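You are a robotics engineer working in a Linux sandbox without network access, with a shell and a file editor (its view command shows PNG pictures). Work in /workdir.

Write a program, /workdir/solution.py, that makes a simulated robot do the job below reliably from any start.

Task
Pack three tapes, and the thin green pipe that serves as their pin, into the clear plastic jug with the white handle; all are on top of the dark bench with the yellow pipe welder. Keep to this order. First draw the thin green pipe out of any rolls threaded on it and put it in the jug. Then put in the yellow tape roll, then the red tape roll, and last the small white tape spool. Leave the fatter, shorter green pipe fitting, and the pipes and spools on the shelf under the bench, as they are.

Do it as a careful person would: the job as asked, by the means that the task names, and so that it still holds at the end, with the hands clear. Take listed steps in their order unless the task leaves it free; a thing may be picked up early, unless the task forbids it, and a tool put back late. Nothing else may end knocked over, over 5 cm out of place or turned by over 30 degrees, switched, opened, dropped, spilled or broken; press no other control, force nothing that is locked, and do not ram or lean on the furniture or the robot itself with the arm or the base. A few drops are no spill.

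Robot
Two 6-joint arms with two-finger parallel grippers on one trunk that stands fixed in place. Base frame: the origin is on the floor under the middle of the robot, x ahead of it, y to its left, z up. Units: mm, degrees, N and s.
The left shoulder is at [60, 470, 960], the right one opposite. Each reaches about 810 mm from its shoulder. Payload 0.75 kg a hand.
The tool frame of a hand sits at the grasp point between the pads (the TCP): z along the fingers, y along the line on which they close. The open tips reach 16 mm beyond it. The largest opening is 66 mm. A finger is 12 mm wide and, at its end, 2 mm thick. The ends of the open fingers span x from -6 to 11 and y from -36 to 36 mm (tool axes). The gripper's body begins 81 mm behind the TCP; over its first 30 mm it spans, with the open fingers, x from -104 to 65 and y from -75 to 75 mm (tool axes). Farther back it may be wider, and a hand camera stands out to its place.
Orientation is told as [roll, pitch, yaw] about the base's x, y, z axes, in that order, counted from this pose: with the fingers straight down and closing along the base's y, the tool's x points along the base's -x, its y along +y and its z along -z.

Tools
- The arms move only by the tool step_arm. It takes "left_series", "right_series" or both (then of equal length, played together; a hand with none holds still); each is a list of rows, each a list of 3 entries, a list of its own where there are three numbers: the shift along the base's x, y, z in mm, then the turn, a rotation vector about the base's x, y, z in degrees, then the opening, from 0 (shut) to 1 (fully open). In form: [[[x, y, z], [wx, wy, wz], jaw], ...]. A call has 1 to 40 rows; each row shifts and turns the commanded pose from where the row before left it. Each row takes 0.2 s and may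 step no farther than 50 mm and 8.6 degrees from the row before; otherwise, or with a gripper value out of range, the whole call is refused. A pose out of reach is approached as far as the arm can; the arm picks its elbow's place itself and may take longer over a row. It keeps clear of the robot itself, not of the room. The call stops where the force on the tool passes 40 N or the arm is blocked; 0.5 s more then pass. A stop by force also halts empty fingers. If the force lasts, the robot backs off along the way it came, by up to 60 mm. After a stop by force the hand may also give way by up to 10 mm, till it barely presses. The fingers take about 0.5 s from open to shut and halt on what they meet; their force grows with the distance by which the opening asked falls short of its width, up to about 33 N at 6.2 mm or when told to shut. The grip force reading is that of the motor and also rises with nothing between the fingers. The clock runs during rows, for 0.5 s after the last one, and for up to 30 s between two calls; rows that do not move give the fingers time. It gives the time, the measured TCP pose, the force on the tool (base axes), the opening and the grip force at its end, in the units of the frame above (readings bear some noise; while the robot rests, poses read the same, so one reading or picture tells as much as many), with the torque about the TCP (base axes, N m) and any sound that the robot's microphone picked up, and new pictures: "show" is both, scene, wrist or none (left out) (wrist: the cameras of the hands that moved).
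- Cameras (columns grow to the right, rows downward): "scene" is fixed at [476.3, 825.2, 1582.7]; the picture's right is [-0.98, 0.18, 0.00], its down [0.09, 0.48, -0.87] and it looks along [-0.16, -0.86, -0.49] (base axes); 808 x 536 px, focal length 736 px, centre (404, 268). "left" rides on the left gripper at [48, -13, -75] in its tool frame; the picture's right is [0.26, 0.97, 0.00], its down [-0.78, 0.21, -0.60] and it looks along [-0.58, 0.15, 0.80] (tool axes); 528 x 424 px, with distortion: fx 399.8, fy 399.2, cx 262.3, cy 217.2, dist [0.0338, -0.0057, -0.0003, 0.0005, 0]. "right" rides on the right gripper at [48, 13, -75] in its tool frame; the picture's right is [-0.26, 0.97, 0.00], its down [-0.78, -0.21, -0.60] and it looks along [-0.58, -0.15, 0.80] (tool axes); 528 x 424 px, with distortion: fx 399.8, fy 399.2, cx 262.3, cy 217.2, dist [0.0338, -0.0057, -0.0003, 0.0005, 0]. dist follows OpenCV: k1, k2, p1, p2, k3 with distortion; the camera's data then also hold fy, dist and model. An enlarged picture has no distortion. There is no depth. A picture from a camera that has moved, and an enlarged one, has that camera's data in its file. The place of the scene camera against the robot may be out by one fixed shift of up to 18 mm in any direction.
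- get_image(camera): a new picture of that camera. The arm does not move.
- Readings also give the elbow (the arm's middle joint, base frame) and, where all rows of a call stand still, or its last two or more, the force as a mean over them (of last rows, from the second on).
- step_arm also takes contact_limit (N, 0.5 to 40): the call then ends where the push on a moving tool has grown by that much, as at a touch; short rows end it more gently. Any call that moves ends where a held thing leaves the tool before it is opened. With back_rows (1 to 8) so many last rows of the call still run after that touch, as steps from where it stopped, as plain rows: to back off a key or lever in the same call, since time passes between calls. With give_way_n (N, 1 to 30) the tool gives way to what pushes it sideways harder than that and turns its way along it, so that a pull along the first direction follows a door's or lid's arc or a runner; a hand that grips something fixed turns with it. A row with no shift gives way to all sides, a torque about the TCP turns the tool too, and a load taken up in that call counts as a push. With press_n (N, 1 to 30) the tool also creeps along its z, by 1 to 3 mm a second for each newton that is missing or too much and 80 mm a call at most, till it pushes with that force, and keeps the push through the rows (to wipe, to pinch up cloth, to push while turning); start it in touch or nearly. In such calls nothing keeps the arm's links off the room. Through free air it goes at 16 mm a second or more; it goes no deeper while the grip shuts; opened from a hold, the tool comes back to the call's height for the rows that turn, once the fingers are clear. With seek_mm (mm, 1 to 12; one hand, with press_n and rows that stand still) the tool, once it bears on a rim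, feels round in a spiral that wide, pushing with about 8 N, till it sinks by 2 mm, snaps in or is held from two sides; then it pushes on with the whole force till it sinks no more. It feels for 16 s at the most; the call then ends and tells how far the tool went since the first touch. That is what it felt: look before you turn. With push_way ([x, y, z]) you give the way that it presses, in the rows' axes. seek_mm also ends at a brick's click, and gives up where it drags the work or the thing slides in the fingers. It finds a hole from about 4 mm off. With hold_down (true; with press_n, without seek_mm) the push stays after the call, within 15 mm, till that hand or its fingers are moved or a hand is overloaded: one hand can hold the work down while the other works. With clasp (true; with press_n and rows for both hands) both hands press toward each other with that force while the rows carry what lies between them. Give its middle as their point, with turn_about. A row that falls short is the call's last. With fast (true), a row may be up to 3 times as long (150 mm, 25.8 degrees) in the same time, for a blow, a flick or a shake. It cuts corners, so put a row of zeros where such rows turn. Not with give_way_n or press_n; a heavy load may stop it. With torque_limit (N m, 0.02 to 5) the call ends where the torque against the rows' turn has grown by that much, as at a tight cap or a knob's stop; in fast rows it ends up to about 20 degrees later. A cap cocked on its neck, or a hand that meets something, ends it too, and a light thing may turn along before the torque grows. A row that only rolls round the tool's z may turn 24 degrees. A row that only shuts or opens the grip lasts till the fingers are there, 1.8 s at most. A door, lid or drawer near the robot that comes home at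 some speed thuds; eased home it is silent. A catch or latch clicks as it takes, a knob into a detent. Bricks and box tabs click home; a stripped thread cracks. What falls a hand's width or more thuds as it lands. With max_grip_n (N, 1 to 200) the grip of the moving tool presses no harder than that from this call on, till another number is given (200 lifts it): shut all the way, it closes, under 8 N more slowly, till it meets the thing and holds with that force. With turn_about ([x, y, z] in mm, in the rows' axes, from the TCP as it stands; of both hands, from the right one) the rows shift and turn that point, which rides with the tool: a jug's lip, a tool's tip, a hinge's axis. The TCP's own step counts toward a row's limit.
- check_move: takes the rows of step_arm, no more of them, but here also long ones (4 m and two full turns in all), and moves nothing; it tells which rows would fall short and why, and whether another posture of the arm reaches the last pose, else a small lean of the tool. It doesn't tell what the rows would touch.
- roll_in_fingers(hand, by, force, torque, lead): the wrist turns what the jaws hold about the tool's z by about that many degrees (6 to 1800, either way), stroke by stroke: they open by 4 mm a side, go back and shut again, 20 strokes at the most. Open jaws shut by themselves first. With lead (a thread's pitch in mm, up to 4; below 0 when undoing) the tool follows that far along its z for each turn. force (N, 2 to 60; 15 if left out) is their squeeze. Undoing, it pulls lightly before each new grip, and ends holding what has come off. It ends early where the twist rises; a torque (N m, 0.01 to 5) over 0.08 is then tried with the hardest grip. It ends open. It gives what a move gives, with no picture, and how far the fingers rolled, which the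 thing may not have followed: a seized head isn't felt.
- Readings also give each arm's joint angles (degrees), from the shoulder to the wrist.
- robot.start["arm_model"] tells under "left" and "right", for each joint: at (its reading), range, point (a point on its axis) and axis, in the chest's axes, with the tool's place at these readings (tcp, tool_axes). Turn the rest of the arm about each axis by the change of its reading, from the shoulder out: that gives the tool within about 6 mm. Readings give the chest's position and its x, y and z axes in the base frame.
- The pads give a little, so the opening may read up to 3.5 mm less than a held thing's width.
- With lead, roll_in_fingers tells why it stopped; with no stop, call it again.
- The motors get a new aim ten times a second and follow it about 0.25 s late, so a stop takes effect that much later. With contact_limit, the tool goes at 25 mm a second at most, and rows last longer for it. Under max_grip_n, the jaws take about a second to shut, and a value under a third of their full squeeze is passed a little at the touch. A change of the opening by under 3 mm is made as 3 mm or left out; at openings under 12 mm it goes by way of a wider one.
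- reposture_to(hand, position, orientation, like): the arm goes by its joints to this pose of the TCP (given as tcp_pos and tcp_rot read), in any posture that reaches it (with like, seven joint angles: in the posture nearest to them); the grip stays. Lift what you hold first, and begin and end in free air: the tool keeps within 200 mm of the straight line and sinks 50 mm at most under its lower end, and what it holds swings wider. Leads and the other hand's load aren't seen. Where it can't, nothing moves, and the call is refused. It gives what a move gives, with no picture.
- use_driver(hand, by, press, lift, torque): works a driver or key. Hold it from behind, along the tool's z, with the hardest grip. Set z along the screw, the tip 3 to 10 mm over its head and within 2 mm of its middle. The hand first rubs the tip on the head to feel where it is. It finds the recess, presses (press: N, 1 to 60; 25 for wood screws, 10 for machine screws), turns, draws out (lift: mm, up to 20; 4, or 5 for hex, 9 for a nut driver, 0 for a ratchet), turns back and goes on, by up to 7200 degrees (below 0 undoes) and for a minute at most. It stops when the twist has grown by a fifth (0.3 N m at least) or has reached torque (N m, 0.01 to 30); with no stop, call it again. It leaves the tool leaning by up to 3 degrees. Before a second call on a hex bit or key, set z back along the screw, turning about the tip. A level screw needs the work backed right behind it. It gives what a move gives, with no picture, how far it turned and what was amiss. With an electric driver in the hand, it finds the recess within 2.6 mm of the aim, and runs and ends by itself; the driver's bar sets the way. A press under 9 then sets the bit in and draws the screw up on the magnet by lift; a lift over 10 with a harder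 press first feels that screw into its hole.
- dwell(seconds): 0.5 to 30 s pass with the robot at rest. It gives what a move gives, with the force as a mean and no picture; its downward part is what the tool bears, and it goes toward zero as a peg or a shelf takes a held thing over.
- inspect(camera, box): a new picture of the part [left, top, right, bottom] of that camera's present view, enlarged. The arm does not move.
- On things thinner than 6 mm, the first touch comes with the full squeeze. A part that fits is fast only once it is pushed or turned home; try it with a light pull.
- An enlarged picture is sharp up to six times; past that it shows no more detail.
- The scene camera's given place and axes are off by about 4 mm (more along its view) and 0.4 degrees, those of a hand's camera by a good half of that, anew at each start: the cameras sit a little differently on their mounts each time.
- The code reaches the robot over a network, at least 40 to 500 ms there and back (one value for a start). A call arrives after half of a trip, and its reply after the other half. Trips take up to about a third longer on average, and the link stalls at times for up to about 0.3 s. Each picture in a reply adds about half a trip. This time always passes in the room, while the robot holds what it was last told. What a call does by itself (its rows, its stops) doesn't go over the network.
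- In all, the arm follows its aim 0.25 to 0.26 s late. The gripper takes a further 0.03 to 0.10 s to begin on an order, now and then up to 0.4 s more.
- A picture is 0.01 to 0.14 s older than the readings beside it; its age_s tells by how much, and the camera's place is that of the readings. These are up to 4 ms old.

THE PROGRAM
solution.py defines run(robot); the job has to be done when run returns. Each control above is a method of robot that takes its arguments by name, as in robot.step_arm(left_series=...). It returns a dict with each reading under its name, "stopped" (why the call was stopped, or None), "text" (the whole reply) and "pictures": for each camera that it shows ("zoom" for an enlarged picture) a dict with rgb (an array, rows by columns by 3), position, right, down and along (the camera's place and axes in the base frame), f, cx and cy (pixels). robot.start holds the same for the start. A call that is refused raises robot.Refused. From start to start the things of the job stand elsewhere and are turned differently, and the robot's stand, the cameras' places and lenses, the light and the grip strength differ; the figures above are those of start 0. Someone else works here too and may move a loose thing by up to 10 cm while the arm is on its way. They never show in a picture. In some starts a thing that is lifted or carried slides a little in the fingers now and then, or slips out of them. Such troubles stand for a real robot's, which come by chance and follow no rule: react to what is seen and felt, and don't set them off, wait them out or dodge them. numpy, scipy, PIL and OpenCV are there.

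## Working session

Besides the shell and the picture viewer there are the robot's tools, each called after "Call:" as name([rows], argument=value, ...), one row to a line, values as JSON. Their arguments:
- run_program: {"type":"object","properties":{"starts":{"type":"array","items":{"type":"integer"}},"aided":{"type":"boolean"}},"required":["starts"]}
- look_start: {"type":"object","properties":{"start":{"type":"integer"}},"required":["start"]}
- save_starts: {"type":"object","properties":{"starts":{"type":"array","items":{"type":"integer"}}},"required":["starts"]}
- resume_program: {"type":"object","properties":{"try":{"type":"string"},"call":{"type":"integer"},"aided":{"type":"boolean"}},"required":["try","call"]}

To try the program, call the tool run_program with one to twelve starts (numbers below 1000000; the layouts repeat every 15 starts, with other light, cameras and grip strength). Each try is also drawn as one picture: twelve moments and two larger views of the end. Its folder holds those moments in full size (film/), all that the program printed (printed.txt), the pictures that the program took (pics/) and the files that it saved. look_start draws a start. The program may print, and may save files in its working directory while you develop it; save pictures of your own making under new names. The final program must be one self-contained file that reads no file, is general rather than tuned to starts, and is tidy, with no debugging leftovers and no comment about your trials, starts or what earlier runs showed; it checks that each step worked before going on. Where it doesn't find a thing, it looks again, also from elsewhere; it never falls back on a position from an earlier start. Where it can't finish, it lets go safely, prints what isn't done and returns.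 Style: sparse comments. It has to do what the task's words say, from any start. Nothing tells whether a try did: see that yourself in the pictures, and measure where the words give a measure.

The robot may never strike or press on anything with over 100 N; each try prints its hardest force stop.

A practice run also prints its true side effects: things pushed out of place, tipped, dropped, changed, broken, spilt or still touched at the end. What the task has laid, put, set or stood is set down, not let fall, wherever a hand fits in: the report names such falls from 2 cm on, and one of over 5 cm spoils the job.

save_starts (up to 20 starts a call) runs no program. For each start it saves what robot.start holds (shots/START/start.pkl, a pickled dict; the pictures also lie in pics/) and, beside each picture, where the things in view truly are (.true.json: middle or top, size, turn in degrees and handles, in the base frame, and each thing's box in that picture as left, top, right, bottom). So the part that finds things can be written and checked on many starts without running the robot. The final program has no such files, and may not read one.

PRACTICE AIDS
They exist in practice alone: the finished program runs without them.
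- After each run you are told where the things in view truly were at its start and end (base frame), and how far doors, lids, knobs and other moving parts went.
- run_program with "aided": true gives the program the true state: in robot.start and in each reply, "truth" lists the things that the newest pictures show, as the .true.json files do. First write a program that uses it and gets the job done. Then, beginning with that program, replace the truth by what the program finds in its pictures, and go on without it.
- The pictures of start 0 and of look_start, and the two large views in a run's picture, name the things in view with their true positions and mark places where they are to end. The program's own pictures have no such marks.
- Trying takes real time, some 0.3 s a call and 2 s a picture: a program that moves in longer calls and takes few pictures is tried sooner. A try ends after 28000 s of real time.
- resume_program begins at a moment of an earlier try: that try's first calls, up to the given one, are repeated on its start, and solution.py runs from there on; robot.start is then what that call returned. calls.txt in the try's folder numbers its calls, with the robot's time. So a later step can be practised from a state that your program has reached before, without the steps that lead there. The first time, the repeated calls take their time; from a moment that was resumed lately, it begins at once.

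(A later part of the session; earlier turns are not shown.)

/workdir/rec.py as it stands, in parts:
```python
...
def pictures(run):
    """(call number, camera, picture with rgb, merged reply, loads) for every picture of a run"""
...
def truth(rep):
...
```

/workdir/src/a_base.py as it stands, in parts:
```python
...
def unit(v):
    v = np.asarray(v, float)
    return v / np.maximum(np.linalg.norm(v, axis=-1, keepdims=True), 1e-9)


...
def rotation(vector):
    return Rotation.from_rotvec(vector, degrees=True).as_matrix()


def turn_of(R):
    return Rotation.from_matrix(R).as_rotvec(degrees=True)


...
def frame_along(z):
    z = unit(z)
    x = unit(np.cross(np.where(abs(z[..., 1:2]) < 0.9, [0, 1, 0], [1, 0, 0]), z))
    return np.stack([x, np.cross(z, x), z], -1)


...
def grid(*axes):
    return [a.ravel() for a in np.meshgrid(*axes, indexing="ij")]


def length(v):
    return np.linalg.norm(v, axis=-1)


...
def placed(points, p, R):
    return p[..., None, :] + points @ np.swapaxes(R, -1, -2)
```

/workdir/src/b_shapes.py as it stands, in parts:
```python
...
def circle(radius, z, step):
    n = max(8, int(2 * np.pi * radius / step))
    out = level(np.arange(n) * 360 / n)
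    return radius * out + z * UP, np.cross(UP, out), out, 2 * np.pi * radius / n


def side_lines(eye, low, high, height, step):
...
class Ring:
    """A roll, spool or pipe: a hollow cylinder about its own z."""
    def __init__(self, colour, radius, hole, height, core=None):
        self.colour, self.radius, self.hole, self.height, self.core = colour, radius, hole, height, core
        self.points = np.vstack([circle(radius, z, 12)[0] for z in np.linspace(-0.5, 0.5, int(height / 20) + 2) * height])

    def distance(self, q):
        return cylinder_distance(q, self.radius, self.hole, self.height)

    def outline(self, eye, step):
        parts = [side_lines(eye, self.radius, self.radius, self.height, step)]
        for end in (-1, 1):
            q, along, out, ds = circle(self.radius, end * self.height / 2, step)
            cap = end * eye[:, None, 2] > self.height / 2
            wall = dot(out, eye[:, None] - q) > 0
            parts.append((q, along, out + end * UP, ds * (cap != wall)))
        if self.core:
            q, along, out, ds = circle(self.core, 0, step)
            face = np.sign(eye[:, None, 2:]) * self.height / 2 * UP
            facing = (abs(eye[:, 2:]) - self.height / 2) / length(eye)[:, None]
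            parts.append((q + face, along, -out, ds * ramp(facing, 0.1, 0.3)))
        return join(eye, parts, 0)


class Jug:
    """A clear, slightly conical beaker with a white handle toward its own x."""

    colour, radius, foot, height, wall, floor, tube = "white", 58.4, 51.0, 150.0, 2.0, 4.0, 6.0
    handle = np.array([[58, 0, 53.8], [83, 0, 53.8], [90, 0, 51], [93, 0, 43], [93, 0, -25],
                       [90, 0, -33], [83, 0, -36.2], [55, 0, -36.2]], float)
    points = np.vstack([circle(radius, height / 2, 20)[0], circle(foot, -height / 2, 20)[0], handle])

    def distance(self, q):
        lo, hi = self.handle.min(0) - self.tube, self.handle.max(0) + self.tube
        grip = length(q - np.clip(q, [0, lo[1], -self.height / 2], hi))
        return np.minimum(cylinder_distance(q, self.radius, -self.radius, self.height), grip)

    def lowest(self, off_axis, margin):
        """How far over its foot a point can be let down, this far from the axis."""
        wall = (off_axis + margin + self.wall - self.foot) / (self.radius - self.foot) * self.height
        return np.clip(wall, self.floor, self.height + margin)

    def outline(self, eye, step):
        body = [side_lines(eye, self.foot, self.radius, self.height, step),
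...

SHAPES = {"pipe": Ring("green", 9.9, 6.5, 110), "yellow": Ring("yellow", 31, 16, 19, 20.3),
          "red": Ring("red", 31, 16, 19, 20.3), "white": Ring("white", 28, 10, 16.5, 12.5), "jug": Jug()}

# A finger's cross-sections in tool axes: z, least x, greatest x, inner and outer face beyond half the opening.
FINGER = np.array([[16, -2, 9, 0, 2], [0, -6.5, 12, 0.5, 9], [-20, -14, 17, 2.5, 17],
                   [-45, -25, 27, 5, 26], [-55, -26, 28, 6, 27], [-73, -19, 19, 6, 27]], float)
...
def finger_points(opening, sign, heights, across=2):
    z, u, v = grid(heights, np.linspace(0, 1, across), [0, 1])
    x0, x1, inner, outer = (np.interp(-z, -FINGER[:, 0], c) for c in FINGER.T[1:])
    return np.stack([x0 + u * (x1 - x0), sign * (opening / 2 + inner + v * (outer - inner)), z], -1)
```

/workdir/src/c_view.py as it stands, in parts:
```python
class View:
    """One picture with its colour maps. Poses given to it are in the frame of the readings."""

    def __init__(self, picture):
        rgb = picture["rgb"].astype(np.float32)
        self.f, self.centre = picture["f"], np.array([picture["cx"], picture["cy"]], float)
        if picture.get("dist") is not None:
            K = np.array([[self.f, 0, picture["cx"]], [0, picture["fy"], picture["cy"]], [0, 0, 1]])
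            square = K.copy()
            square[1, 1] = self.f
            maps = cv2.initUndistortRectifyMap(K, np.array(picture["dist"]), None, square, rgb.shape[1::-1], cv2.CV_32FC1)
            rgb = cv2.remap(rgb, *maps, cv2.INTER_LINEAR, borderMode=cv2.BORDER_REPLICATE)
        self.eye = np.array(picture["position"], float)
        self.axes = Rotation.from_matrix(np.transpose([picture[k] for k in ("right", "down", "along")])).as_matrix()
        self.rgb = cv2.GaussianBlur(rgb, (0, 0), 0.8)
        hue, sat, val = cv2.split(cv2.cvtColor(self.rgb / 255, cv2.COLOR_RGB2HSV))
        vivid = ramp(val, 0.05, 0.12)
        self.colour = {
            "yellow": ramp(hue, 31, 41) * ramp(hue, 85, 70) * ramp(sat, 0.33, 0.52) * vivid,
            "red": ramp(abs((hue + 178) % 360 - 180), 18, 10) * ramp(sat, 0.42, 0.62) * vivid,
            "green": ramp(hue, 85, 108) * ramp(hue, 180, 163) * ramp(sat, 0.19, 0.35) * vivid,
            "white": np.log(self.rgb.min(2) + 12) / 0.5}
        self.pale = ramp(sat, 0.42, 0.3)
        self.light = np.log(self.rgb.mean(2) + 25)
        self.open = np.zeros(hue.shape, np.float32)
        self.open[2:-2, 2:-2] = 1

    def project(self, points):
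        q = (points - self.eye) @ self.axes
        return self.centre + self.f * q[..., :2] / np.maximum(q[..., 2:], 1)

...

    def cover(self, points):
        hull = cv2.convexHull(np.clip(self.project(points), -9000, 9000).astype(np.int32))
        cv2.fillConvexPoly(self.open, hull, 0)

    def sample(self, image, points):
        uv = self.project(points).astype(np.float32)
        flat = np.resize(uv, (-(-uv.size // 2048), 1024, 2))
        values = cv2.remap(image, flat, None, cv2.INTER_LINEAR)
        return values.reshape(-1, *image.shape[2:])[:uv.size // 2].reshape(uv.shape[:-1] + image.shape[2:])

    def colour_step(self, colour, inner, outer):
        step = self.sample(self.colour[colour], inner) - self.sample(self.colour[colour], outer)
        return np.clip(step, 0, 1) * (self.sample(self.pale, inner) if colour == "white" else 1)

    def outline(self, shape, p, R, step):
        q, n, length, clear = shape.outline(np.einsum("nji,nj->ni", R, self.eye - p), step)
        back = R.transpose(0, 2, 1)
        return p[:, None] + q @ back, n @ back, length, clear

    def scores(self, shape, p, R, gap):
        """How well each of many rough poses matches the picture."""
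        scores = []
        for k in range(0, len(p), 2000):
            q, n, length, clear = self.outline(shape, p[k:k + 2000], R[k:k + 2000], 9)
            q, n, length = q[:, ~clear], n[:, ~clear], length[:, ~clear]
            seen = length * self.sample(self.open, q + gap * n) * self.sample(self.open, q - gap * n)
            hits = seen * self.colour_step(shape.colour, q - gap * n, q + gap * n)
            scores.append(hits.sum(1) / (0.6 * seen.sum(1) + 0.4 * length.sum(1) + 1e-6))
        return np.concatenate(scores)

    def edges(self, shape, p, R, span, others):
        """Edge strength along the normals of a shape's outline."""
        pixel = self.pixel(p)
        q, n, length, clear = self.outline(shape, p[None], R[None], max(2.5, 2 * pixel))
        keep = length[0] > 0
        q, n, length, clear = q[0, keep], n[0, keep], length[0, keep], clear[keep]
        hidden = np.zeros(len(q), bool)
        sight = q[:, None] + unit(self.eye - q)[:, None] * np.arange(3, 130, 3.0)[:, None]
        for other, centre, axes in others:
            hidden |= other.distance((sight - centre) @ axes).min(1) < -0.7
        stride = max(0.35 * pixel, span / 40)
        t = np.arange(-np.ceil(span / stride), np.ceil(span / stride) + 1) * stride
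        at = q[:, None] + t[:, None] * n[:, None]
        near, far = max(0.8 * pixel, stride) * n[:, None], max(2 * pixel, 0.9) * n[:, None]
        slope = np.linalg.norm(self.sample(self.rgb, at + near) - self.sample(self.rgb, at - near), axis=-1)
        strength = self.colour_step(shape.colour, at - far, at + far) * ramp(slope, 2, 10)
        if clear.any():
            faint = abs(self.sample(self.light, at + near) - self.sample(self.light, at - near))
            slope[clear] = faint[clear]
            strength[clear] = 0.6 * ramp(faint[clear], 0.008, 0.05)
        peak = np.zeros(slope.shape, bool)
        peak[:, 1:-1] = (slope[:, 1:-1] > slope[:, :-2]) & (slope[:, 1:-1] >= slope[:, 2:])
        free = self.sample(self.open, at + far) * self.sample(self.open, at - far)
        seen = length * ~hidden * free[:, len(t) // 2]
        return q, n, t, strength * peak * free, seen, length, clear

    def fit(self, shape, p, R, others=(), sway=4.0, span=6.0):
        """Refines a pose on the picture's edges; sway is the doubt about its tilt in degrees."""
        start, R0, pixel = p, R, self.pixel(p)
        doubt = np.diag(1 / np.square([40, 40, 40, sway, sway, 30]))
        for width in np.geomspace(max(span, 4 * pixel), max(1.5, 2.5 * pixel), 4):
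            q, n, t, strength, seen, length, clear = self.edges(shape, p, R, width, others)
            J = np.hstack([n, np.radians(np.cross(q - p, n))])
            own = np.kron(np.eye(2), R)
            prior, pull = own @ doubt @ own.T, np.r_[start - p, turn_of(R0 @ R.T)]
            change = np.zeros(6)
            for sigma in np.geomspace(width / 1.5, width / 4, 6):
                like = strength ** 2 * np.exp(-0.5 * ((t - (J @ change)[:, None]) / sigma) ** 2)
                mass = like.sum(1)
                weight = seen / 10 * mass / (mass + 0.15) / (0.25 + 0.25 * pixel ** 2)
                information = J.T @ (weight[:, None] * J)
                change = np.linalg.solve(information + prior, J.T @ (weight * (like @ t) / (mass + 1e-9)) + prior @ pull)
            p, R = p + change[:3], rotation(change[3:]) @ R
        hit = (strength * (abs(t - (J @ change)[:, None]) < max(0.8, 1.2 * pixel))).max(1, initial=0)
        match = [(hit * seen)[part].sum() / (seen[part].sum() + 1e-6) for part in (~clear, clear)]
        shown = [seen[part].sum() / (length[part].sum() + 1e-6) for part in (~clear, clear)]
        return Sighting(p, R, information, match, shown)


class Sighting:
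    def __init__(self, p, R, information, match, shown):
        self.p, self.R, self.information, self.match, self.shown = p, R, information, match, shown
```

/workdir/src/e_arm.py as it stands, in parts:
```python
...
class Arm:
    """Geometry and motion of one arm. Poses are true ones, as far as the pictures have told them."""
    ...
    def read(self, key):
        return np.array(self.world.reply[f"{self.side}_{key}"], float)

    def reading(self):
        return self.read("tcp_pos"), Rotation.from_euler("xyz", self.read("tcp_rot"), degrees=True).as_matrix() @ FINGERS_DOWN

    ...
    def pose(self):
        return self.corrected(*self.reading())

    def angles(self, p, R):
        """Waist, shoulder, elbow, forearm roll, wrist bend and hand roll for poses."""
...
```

View /workdir/tmp/m.png

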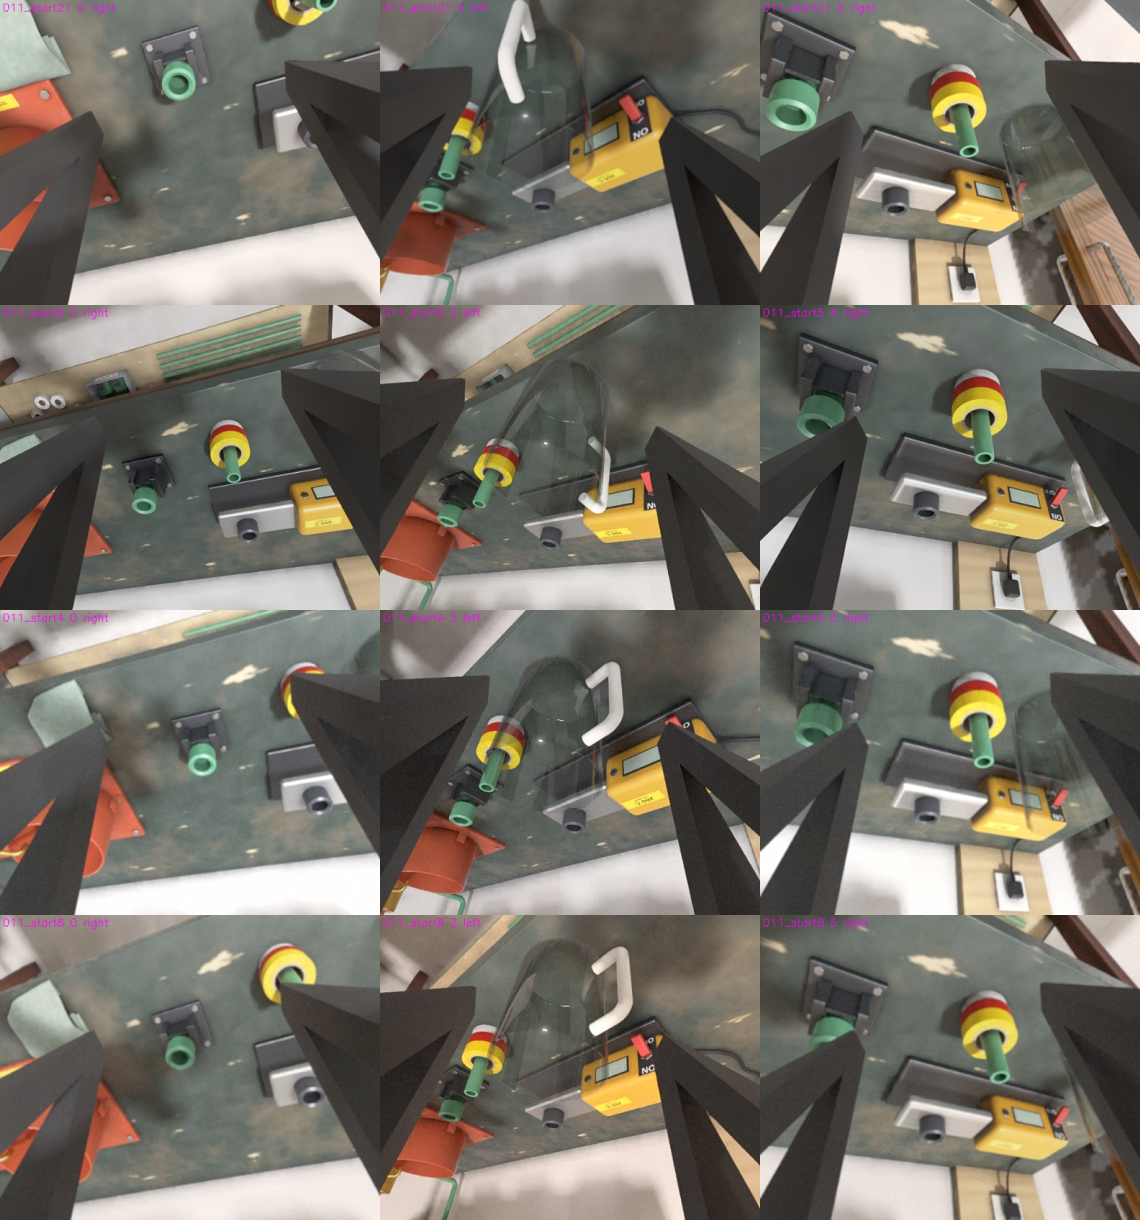

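```bash
cd /workdir; python3 - <<'E'
s=open('src/b_shapes.py').read()
s=s.replace('''        self.colour, self.radius, self.hole, self.height, self.core = colour, radius, hole, height, core
''','''        self.colour, self.radius, self.hole, self.height, self.core = colour, radius, hole, height, core
        self.mark, self.mark_size = np.zeros(3), radius
''')
s=s.replace('''    def outline(self, eye, step):
        parts = [side_lines(eye, self.radius''','''    def rest_height(self, R):
        return self.height / 2 * abs(R[..., 2, 2]) + self.radius * length(R[..., 2, :2])

    def outline(self, eye, step):
        parts = [side_lines(eye, self.radius''')
s=s.replace('''    points = np.vstack([circle(radius, height / 2, 20)[0], circle(foot, -height / 2, 20)[0], handle])
''','''    points = np.vstack([circle(radius, height / 2, 20)[0], circle(foot, -height / 2, 20)[0], handle])
    mark, mark_size = handle[3:5].mean(0), tube

    def rest_height(self, R):
        return self.height / 2 * R[..., 2, 2]
''')
a=s.index('SHAPES = '); b=s.index('# A finger')
s=s[:a]+'''SHAPES = {"yellow": Ring("yellow", 31, 16, 19, 20.3), "red": Ring("red", 31, 16, 19, 20.3), "pipe": Ring("green", 9.9, 6.5, 110),
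          "white": Ring("white", 28, 10, 16.5, 12.5), "jug": Jug(), "fitting": Ring("green", 20, 12, 24)}

'''+s[b:]
open('src/b_shapes.py','w').write(s)

s=open('src/c_view.py').read()
s=s.replace('"""One picture with its colour maps. Poses given to it are in the frame of the readings."""','"""One picture with its colour maps."""')
s=s.replace('''        self.eye = np.array(picture["position"], float)
        self.axes = Rotation.from_matrix(np.transpose([picture[k] for k in ("right", "down", "along")])).as_matrix()
''','''        self.eye = np.array(picture["position"], float)
        self.axes = Rotation.from_matrix(np.transpose([picture[k] for k in ("right", "down", "along")])).as_matrix()
        self.told = self.eye, self.axes
''')
s=s.replace('''    def project(self, points):''','''    def correct(self, pivot, shift, turn):
        self.eye, self.axes = pivot + shift + turn @ (self.told[0] - pivot), turn @ self.told[1]

    def project(self, points):''')
a=s.index('    def cover('); b=s.index('    def sample(')
s=s[:a]+'''    def cover(self, points):
        points = points[(points - self.eye) @ self.axes[:, 2] > 8]
        if len(points) > 2:
            cv2.fillConvexPoly(self.open, cv2.convexHull(np.clip(self.project(points), -9000, 9000).astype(np.int32)), 0)

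'''+s[b:]
a=s.index('    def outline(');b=s.index('        stride = max(0.35')
s=s[:a]+'''    def outline(self, shape, p, R, step):
        q, n, span, clear = shape.outline(np.einsum("nji,nj->ni", R, self.eye - p), step)
        back = R.transpose(0, 2, 1)
        return p[:, None] + q @ back, n @ back, span, clear

    def exposed(self, shape, p, R, others, step):
        """The outline at one pose, and which of its points no other thing hides."""
        q, n, span, clear = self.outline(shape, p[None], R[None], step)
        keep = span[0] > 0
        q, n, span, clear = q[0, keep], n[0, keep], span[0, keep], clear[keep]
        bare = np.ones(len(q), bool)
        sight = q[:, None] + unit(self.eye - q)[:, None] * np.arange(3, 130, 3.0)[:, None]
        for other, centre, axes in others:
            bare &= other.distance((sight - centre) @ axes).min(1) > -0.7
        return q, n, span, clear, bare

    def score(self, colour, q, n, span, gap):
        seen = span * self.sample(self.open, q + gap * n) * self.sample(self.open, q - gap * n)
        hits = seen * self.colour_step(colour, q - gap * n, q + gap * n)
        return hits.sum(-1) / (0.6 * seen.sum(-1) + 0.4 * span.sum(-1) + 1e-6)

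    def scores(self, shape, p, R, gap):
        """How well each of many rough poses matches the picture."""
        scores = []
        for k in range(0, len(p), 2000):
            q, n, span, clear = self.outline(shape, p[k:k + 2000], R[k:k + 2000], 12)
            scores.append(self.score(shape.colour, q[:, ~clear], n[:, ~clear], span[:, ~clear], gap))
        return np.concatenate(scores)

    def blobs(self, colour, size):
        """How much each spot of about this size in pixels stands out in a colour."""
        image, shrink = self.colour[colour], max(1.0, size / 4)
        small = cv2.resize(image, None, fx=1 / shrink, fy=1 / shrink, interpolation=cv2.INTER_AREA)
        near, wide = (cv2.GaussianBlur(small, (0, 0), k * size / shrink) for k in (0.7, 2.2))
        return cv2.resize(near - wide, image.shape[::-1])

    def nearby(self, shape, p, R, others, spread):
        """The best match among shifts across the line of sight."""
        q, n, span, clear, bare = self.exposed(shape, p, R, others, 6)
        keep, stride = bare & ~clear, max(1.5, spread / 5)
        if not keep.any():
            return p
        steps = np.arange(-np.ceil(3 * spread / stride), np.ceil(3 * spread / stride) + 1) * stride
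        shifts = np.stack(grid(steps, steps, [0]), -1) @ frame_along(p - self.eye).T
        score = self.score(shape.colour, q[keep] + shifts[:, None], n[keep], span[keep], max(stride, 1.5 * self.pixel(p)))
        return p + shifts[(score - 0.012 * (length(shifts) / spread) ** 2).argmax()]

    def edges(self, shape, p, R, reach, others):
        """Edge strength along the normals of a shape's outline."""
        pixel = self.pixel(p)
        q, n, span, clear, bare = self.exposed(shape, p, R, others, max(2.5, 2 * pixel))
'''+s[b:]
s=s.replace('''        stride = max(0.35 * pixel, span / 40)
        t = np.arange(-np.ceil(span / stride), np.ceil(span / stride) + 1) * stride''','''        stride = max(0.35 * pixel, reach / 40)
        t = np.arange(-np.ceil(reach / stride), np.ceil(reach / stride) + 1) * stride''')
s=s.replace('''        seen = length * ~hidden * free[:, len(t) // 2]
        return q, n, t, strength * peak * free, seen, length, clear''','''        return q, n, t, strength * peak * free, span * bare * free[:, len(t) // 2], span, clear''')
s=s.replace("others=(), sway=4.0, span=6.0):","others=(), sway=4.0, reach=6.0):").replace("np.geomspace(max(span, 4 * pixel)","np.geomspace(max(reach, 4 * pixel)")
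s=s.replace("q, n, t, strength, seen, length, clear = self.edges","q, n, t, strength, seen, span, clear = self.edges").replace("(length[part].sum() + 1e-6)","(span[part].sum() + 1e-6)")
a=s.index('class Sighting')
s=s[:a]+'''class Sighting:
    """A fitted pose. Match and shown are shares of the coloured outline, and of the clear one."""

    def __init__(self, p, R, information, match, shown):
        self.p, self.R, self.information, self.shown = p, R, information, max(shown)
        self.match = match[0]
        if shown[1] > 0:
            self.match = (shown[0] * match[0] + shown[1] * min(1.5 * match[1], 0.75)) / (shown[0] + shown[1])
        self.evidence = (self.match - 0.3) * (np.mean(shown) if shown[1] > 0 else shown[0])
'''
open('src/c_view.py','w').write(s)
E
cat > tmp/err.py <<'E'
import sys; sys.path.insert(0,'/workdir')
from rec import *
import rec
for _f in sorted(glob.glob('/workdir/src/[a-ce]_*.py')): exec(compile(open(_f).read(), _f, 'exec'))
np.set_printoptions(precision=1,suppress=True,linewidth=200)
class W0:
    def __init__(s,rep):
        s.reply=rep; s.pose={k:(np.zeros(3),np.eye(3)) for k in('left','right')}; s.arms={k:Arm(s,k) for k in('left','right')}
out=[]
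for run in sys.argv[1:]:
  for k,cam,pic,rep,loads,_ in pictures(run):
    if cam=='scene' or (loads and loads[cam]): continue
    T={n:v[:2] for n,v in rec.truth(rep).items() if v[2]<2 and n!='fitting' and abs(v[0][2]-900)<40}
    a=W0(rep).arms[cam]; p,R=a.reading(); v=View(pic)
    for s in(-1,1): v.cover(placed(finger_points(a.jaw,s,FINGER[:5,0]),p,R))
    x=np.zeros(6); P=np.diag([36.]*3+[9.]*3); used=[]
    for n in ('yellow','red','pipe','white','jug'):
        if n not in T: continue
        v.correct(p,x[:3],rotation(x[3:])); c,A=T[n]
        G=np.eye(6); G[:3,3:]=np.radians(np.cross(np.eye(3),c-p)).T
        sp=np.sqrt(np.linalg.eigvalsh((G@P@G.T)[:3,:3]).max())
        others=[(SHAPES[m],*T[m]) for m in T if m not in(n,'jug')]
        s=v.fit(SHAPES[n],v.nearby(SHAPES[n],c,A,others,sp),A,others)
        if s.match<.5 or s.shown<.25: continue
        r=np.r_[s.p-c,turn_of(s.R@A.T)]; L=np.linalg.solve(np.eye(6)+s.information@np.diag([.5]*3+[.3]*3),s.information)
        Wt=np.linalg.solve(L@G@P@G.T+np.eye(6),L)
        if r@Wt@r>25: continue
        K=-P@G.T@Wt; x=x+K@r; P=P+K@G@P; used.append(n[0])
    if used: out.append((run,k,cam,a.angles(p,R),x,P,p,R))
pickle.dump(out,open('tmp/err.pkl','wb'))
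last=None
for run,k,cam,q,x,P,p,R in sorted(out,key=lambda o:(o[0],o[2],o[1])):
    if run in sys.argv[1:3]: print(run[5:],k,cam[0],q.round().astype(int),x,np.sqrt(np.diag(P)).round(1))
E
python3 tmp/err.py runs/009_start12 runs/010_start8 runs/010_start21 runs/010_start4 runs/010_start5 runs/010_start7 runs/011_start21 runs/011_start4 runs/011_start5 runs/011_start8 | tr -s ' '
```

```text
009_start12 2 l [-41 -12 93 0 83 0] [-3.7 2.6 2.4 -0. 1.9 -1.6] [2. 2.1 1.7 0.5 0.5 0.5]
009_start12 38 l [-49 31 74 -31 37 44] [-0.5 2.9 0.5 0.2 1. 0.1] [2.3 3.2 2. 2.4 1.4 2.9]
009_start12 41 l [-50 37 68 -29 36 42] [-0.7 4.3 0.6 0.2 1. -0. ] [1.4 2.4 1.1 2.5 1.5 3. ]
009_start12 83 l [-44 26 67 11 77 -45] [-4.7 0.3 -2.7 -0.7 1.6 -0.6] [2.8 1.2 1. 0.6 1.4 0.6]
009_start12 86 l [-56 48 44 4 68 -11] [-2.5 2.5 -0.7 -0.1 1.5 -0.4] [1.9 1.4 1.2 1.1 1.1 2.9]
009_start12 89 l [-56 52 41 4 67 -12] [-2.4 2.2 -0.5 -0.2 1.5 -0.3] [1.2 1.3 1. 1.2 1.1 2.9]
009_start12 109 l [-40 29 58 0 89 1] [-4.7 1. -0.5 -1.1 1.2 0.4] [2.8 1.5 0.9 0.7 1.9 0.8]
009_start12 111 l [-55 47 49 4 65 -12] [-2.5 2.8 -0.6 -0.1 1.5 -0.4] [2. 1.5 1.2 1.1 1.1 2.9]
009_start12 114 l [-55 52 46 4 62 -11] [-2.4 3. -0.8 -0.1 1.4 -0.4] [1.2 1.3 0.9 1.2 1.1 2.9]
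009_start12 135 l [-40 28 58 0 89 2] [-4.4 1.3 -0.8 -1. 1.7 -0.3] [2.2 1.2 0.9 0.3 1.2 0.5]
009_start12 137 l [-55 47 52 -2 61 5] [-2.1 1.6 0.8 1.2 1.8 -0.1] [1.8 1.7 1.2 1.3 1.4 3. ]
009_start12 140 l [-55 53 48 -2 59 6] [-2.3 3.2 0.3 0.2 1.6 -0. ] [1. 1. 0.9 1.2 1.2 3. ]
009_start12 158 l [-41 32 48 0 99 0] [-5.9 1.5 -0.8 -0.9 1.3 -0.4] [2.2 1.5 0.9 0.6 1.1 0.6]
009_start12 160 l [-41 -10 93 0 83 0] [-4.8 0.9 -0.6 -0.5 1.5 -0.7] [2. 2.1 1.7 0.5 0.5 0.5]
009_start12 0 r [ 49 13 50 0 118 49] [ 2. 5.1 -0. 1. 1.8 3. ] [4.1 4.9 2.6 0.6 0.6 1.8]
009_start12 4 r [41 -2 90 1 78 -1] [-0.1 3.4 1.1 1. 1.3 2.1] [3.8 4.1 2.2 0.6 0.6 1.8]
009_start12 7 r [39 14 93 6 38 -9] [ 0.4 -2.9 2.2 0.1 0.3 -0.3] [2.8 2.5 1.9 1.8 2.1 2.9]
009_start12 9 r [40 20 89 5 37 -9] [ 0.4 -3.8 2. -0.1 0.2 -0. ] [2.1 1.8 1.3 1.9 2.2 3. ]
009_start12 25 r [52 5 81 0 78 0] [-2.8 -0.2 2.2 0.7 0.8 2.9] [1.8 1. 1.6 0.3 0.4 0.2]
009_start12 28 r [ 57 21 114 -151 22 157] [ 3. -11.2 -3. -2.2 -0.6 -0.9] [1.1 0.9 0.8 0.3 0.6 0.3]
009_start12 31 r [ 56 27 105 -149 20 155] [ 3. -11.4 -3. -1.5 -0.7 -0.2] [1.1 1. 0.6 0.8 0.9 3. ]
009_start12 57 r [ 55 33 106 -162 31 170] [ 6.7 -11.6 -2.2 -1.2 -0.4 -0.6] [1.3 1.4 1. 1.8 1.7 3. ]
009_start12 62 r [ 57 15 114 -145 20 151] [-3.9 2.9 -1.2 -2.9 -0.7 -3. ] [3. 5.2 5.4 1. 0.9 0.7]
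009_start12 68 r [62 19 62 0 73 0] [-3. 0.4 3.9 0.1 0.9 2.6] [2.2 1.8 2. 0.4 0.5 0.3]
009_start12 97 r [62 19 62 0 73 0] [-3.9 0.6 4.3 0.1 0.8 2.6] [2.3 1.9 2.1 0.4 0.5 0.4]
009_start12 124 r [62 20 62 0 73 0] [-9.9 -0.3 2.7 0.8 0.9 1.4] [2.6 2.1 2.2 0.5 0.5 0.6]
009_start12 148 r [62 20 62 0 73 0] [-8.7 1.3 2.3 0.7 1.1 1.3] [2.6 2.1 2.2 0.5 0.5 0.6]
010_start8 3 l [-54 2 80 0 81 0] [-6.6 -6.8 0.5 -1.7 -0.9 0.1] [1.6 1.3 1.4 0.2 0.4 0.3]
010_start8 8 l [ -79 56 59 88 53 -109] [-8.5 -3.4 -7.5 0.2 1. -1.5] [1.6 2.5 1.3 0.6 1.1 2.7]
010_start8 12 l [ -77 60 54 88 51 -107] [-8. -3.9 -6.9 -0.2 -0.9 -0.8] [1.1 1.4 0.7 0.5 0.9 2.8]
010_start8 46 l [-62 23 65 0 67 0] [ 0.3 -3.9 0.6 -1.8 -0.2 -1.2] [4.7 3.3 3.2 0.8 0.8 1.6]
010_start8 50 l [ -77 54 64 96 45 -113] [-8. -2.4 -8.9 0.1 0.9 -1.4] [2.3 2.6 1.2 1.2 1.7 2.7]
010_start8 53 l [ -75 58 57 94 43 -111] [-8.3 -2.9 -7.6 0.2 1.1 -0.7] [1.6 1.6 0.8 1.1 1.7 2.9]
010_start8 93 l [-54 2 81 0 81 0] [-5.8 -5.4 -0.4 -2. -0.8 0. ] [1.6 1.2 1.4 0.2 0.5 0.2]
010_start8 120 l [-54 2 81 0 81 0] [-4.4 -6.4 1.2 -1.7 -0.6 0. ] [1.7 1.2 1.3 0.2 0.5 0.2]
010_start8 142 l [-54 2 81 0 81 0] [ -8. -10.6 2.1 -0.8 -0.8 1.2] [2.2 2. 1.7 0.5 0.5 0.6]
010_start8 164 l [-54 2 81 0 81 0] [-6.5 -9.7 3.1 -0.5 -0.8 0.3] [2.2 2. 1.7 0.5 0.5 0.6]
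010_start8 0 r [ 49 14 49 0 118 49] [ 2.4 -3.3 -1.9 -2.6 -0.7 -2.3] [5.2 5.2 3.9 1.2 1. 2.5]
010_start8 5 r [ 45 -11 97 1 79 0] [-0.7 -2.8 -3.7 -1. 0.4 -4.5] [2.2 1.6 2. 0.4 0.5 0.4]
010_start8 19 r [ 30 47 43 32 108 -115] [ 6.2 -7.7 7.2 -3.9 0.6 0.6] [3. 2.8 2.3 1.8 2.3 2.9]
010_start8 23 r [ 31 45 50 31 101 -117] [ 0.9 -5.3 0.9 -3.1 1.1 0.3] [2.9 3.5 1.9 1.8 2. 3. ]
010_start8 48 r [ 43 -12 96 0 80 0] [ 5.1 -1.6 -0.7 -1.7 1.2 -3.4] [4.2 4.1 2.9 0.9 0.9 1.8]
010_start8 105 r [56 52 24 8 81 4] [ 6.7 -8.2 -6.1 -1. 1.7 0.2] [1.7 3. 1.2 1.3 0.7 0.8]
010_start8 108 r [46 27 79 0 63 1] [ 0.8 -4.4 -0.9 -1.1 1. -2.2] [1.5 1.6 1. 1. 1. 2.3]
010_start8 112 r [46 29 81 0 59 1] [ 0.3 -4.2 -0.3 -1.2 1. -2.5] [1.2 1.1 0.8 0.9 0.9 2.2]
010_start8 129 r [60 43 36 -1 71 2] [ 2.5 -2.4 -3.9 -2. 2.4 -3.7] [2.1 2.8 1.2 1.1 0.9 0.8]
010_start8 132 r [44 25 86 0 59 0] [ 0.2 -3.8 -0.3 -1.4 0.7 -3.8] [1.4 1.4 1.1 1.1 1.1 1.2]
010_start8 134 r [44 28 88 0 55 -1] [ 0.2 -4.2 0.4 -1. 1.2 -3.3] [1.1 0.9 0.9 1.1 1.1 1.3]
010_start8 151 r [60 42 39 -1 70 1] [ 2.1 -5. -0.5 -2.5 2.8 -4.7] [2. 2.6 1. 1.1 0.8 0.7]
010_start8 154 r [ 37 12 104 -2 54 7] [ 2.2 -2.6 0.5 -1.9 1.9 -0. ] [1.8 1.9 1.1 1.6 1.5 3. ]
010_start8 156 r [ 37 15 106 -2 49 7] [ 0.8 -3.9 1. -0.7 1.1 -0. ] [1.1 1.2 0.9 1.6 1.3 3. ]
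010_start8 173 r [58 39 41 0 69 0] [ 1.3 -8.5 5. -3.8 3.3 -4.6] [2.1 2.7 1. 1.2 0.8 0.7]
010_start8 175 r [59 15 66 0 83 0] [ 1.9 -7.5 3.5 -2.2 0.5 -3.9] [2.2 2. 1.7 0.5 0.5 0.6]
```

```bash
cd /workdir && cat build.sh && wc -l src/* stub/* && cat src/a_base.py src/b_shapes.py
```

```text
#!/bin/bash
cd /workdir
python3 - "$@" <<'P'
import sys,glob
files=sorted(glob.glob('src/[a-z]_*.py'))
if 'stub' in sys.argv: files=sorted([f for f in files if '/d_' not in f]+['stub/d_world.py'],key=lambda f:f.split('/')[1])
text='\n\n\n'.join(open(f).read().strip('\n') for f in files)+'\n'
if 'final' not in sys.argv: text+=open('z_dev.py').read()
open('solution.py','w').write(text)
compile(text,'solution.py','exec')
P
   79 src/a_base.py
  120 src/b_shapes.py
  155 src/c_view.py
  215 src/e_arm.py
  122 src/f_plan.py
  207 src/g_job.py
   57 stub/d_world.py
  955 total
import itertools

import cv2
import numpy as np
from scipy.spatial.transform import Rotation

ORDER = ("pipe", "yellow", "red", "white")
UP = np.array([0.0, 0.0, 1.0])
FINGERS_DOWN = np.diag([-1.0, 1.0, -1.0])


class Setback(Exception):
    """A step did not work; the job looks again and retries."""


def unit(v):
    v = np.asarray(v, float)
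    return v / np.maximum(np.linalg.norm(v, axis=-1, keepdims=True), 1e-9)


def dot(a, b):
    return (a * b).sum(-1)


def rotation(vector):
    return Rotation.from_rotvec(vector, degrees=True).as_matrix()


def turn_of(R):
    return Rotation.from_matrix(R).as_rotvec(degrees=True)


def level(degrees):
    a = np.radians(degrees)
    return np.stack([np.cos(a), np.sin(a), np.zeros_like(a)], -1)


def heading_of(v):
    return np.degrees(np.arctan2(v[..., 1], v[..., 0]))


def frame_along(z):
    z = unit(z)
    x = unit(np.cross(np.where(abs(z[..., 1:2]) < 0.9, [0, 1, 0], [1, 0, 0]), z))
    return np.stack([x, np.cross(z, x), z], -1)


def ramp(x, zero, one):
    return np.clip((x - zero) / (one - zero), 0, 1)


def grid(*axes):
    return [a.ravel() for a in np.meshgrid(*axes, indexing="ij")]


def length(v):
    return np.linalg.norm(v, axis=-1)


def angle_between(a, b):
    return np.degrees(np.arccos(np.clip(dot(unit(a), unit(b)), -1, 1)))


def over(x, start, scale):
    """A cost that sets in where x passes start, in the direction of scale."""
    return np.maximum((x - start) / scale, 0) ** 2


def euler(*angles):
    return Rotation.from_euler("ZYZ", np.stack(np.broadcast_arrays(*angles), -1), degrees=True).as_matrix()


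def hand_axes(heading, tilt, spin=0):
    """Tool axes with the fingers leaning from straight down toward a heading."""
    return euler(heading, -np.asarray(tilt), spin) @ FINGERS_DOWN


def placed(points, p, R):
    return p[..., None, :] + points @ np.swapaxes(R, -1, -2)
def cylinder_distance(q, radius, hole, height):
    r = np.hypot(q[..., 0], q[..., 1])
    a, b = np.maximum(r - radius, hole - r), abs(q[..., 2]) - height / 2
    return np.hypot(np.maximum(a, 0), np.maximum(b, 0)) + np.minimum(np.maximum(a, b), 0)


def box_points(box, step):
    q = np.stack(grid(*(np.linspace(lo, hi, int((hi - lo) / step) + 2) for lo, hi in box.T)), -1)
    return q[((q == box[0]) | (q == box[1])).any(1)]


def circle(radius, z, step):
    n = max(8, int(2 * np.pi * radius / step))
    out = level(np.arange(n) * 360 / n)
    return radius * out + z * UP, np.cross(UP, out), out, 2 * np.pi * radius / n


def side_lines(eye, low, high, height, step):
    n = max(2, int(height / step))
    t = np.tile((np.arange(n) + 0.5) / n, 2)
    radius = low + (high - low) * (eye[:, 2] / height + 0.5)
    cosine = radius / np.maximum(np.hypot(eye[:, 0], eye[:, 1]), 1e-6)
    half = np.degrees(np.arccos(np.clip(cosine, -1, 1)))
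    out = level(heading_of(eye)[:, None] + half[:, None] * np.repeat([-1, 1], n))
    q = (low + (high - low) * t)[:, None] * out + (t[:, None] - 0.5) * height * UP
    return q, unit((high - low) * out + height * UP), out, height / n * (cosine < 1)[:, None]


def join(eye, parts, clear_parts):
    """Outline points, their outward normals across the view, their lengths, and which are of clear plastic."""
    points, normals, lengths, clear = [], [], [], []
    for k, (q, along, out, ds) in enumerate(parts):
        across = np.cross(along, unit(eye[:, None] - q))
        points.append(np.broadcast_to(q, across.shape))
        normals.append(unit(across) * np.sign(dot(across, out))[..., None])
        lengths.append(ds * length(across))
        clear.append(np.full(across.shape[1], k < clear_parts))
    return np.hstack(points), np.hstack(normals), np.hstack(lengths), np.hstack(clear)


class Ring:
    """A roll, spool or pipe: a hollow cylinder about its own z."""

    def __init__(self, colour, radius, hole, height, core=None):
        self.colour, self.radius, self.hole, self.height, self.core = colour, radius, hole, height, core
        self.mark, self.mark_size = np.zeros(3), radius
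        self.points = np.vstack([circle(radius, z, 12)[0] for z in np.linspace(-0.5, 0.5, int(height / 20) + 2) * height])

    def distance(self, q):
        return cylinder_distance(q, self.radius, self.hole, self.height)

    def rest_height(self, R):
        return self.height / 2 * abs(R[..., 2, 2]) + self.radius * length(R[..., 2, :2])

    def outline(self, eye, step):
        parts = [side_lines(eye, self.radius, self.radius, self.height, step)]
        for end in (-1, 1):
            q, along, out, ds = circle(self.radius, end * self.height / 2, step)
            cap = end * eye[:, None, 2] > self.height / 2
            wall = dot(out, eye[:, None] - q) > 0
            parts.append((q, along, out + end * UP, ds * (cap != wall)))
        if self.core:
            q, along, out, ds = circle(self.core, 0, step)
            face = np.sign(eye[:, None, 2:]) * self.height / 2 * UP
            facing = (abs(eye[:, 2:]) - self.height / 2) / length(eye)[:, None]
            parts.append((q + face, along, -out, ds * ramp(facing, 0.1, 0.3)))
        return join(eye, parts, 0)


class Jug:
    """A clear, slightly conical beaker with a white handle toward its own x."""

    colour, radius, foot, height, wall, floor, tube = "white", 58.4, 51.0, 150.0, 2.0, 4.0, 6.0
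    handle = np.array([[58, 0, 53.8], [83, 0, 53.8], [90, 0, 51], [93, 0, 43], [93, 0, -25],
                       [90, 0, -33], [83, 0, -36.2], [55, 0, -36.2]], float)
    points = np.vstack([circle(radius, height / 2, 20)[0], circle(foot, -height / 2, 20)[0], handle])
    mark, mark_size = handle[3:5].mean(0), tube

    def rest_height(self, R):
        return self.height / 2 * R[..., 2, 2]

    def distance(self, q):
        lo, hi = self.handle.min(0) - self.tube, self.handle.max(0) + self.tube
        grip = length(q - np.clip(q, [0, lo[1], -self.height / 2], hi))
        return np.minimum(cylinder_distance(q, self.radius, -self.radius, self.height), grip)

    def lowest(self, off_axis, margin):
        """How far over its foot a point can be let down, this far from the axis."""
        wall = (off_axis + margin + self.wall - self.foot) / (self.radius - self.foot) * self.height
        return np.clip(wall, self.floor, self.height + margin)

    def outline(self, eye, step):
        body = [side_lines(eye, self.foot, self.radius, self.height, step),
                circle(self.radius, self.height / 2, step)]
        q, along, out, ds = circle(self.foot, -self.height / 2, step)
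        body.append((q, along, out, ds * (dot(out, eye[:, None] - q) > 0)))
        lengths = np.r_[0, np.cumsum(length(np.diff(self.handle, axis=0)))]
        s = np.arange(step / 4, lengths[-1], step / 2)
        line = np.stack([np.interp(s, lengths, c) for c in self.handle.T], -1)
        along = unit(np.gradient(line, axis=0))
        out = unit(np.cross(along, eye[:, None] - line))
        return join(eye, body + [(line + k * self.tube * out, along, k * out, step / 2) for k in (-1, 1)], len(body))


SHAPES = {"yellow": Ring("yellow", 31, 16, 19, 20.3), "red": Ring("red", 31, 16, 19, 20.3), "pipe": Ring("green", 9.9, 6.5, 110),
          "white": Ring("white", 28, 10, 16.5, 12.5), "jug": Jug(), "fitting": Ring("green", 20, 12, 24)}

# A finger's cross-sections in tool axes: z, least x, greatest x, inner and outer face beyond half the opening.
FINGER = np.array([[16, -2, 9, 0, 2], [0, -6.5, 12, 0.5, 9], [-20, -14, 17, 2.5, 17],
                   [-45, -25, 27, 5, 26], [-55, -26, 28, 6, 27], [-73, -19, 19, 6, 27]], float)
FINGER_BOXES = [np.array([[a[1], a[3], a[0] - 12], [a[2], a[4], a[0] + 10]]) for a in FINGER[1:5]]
# The right hand's rail, cameras, motor and wrist as boxes in tool axes.
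HAND = np.array([[[-22, -75, -96], [22, 75, -73]], [[20, -1, -100], [66, 27, -70]], [[-115, -22, -134], [-20, 22, -92]],
                 [[-38, -38, -135], [32, 38, -96]], [[-32, -34, -225], [32, 34, -135]]], float)


def finger_points(opening, sign, heights, across=2):
    z, u, v = grid(heights, np.linspace(0, 1, across), [0, 1])
    x0, x1, inner, outer = (np.interp(-z, -FINGER[:, 0], c) for c in FINGER.T[1:])
    return np.stack([x0 + u * (x1 - x0), sign * (opening / 2 + inner + v * (outer - inner)), z], -1)
```

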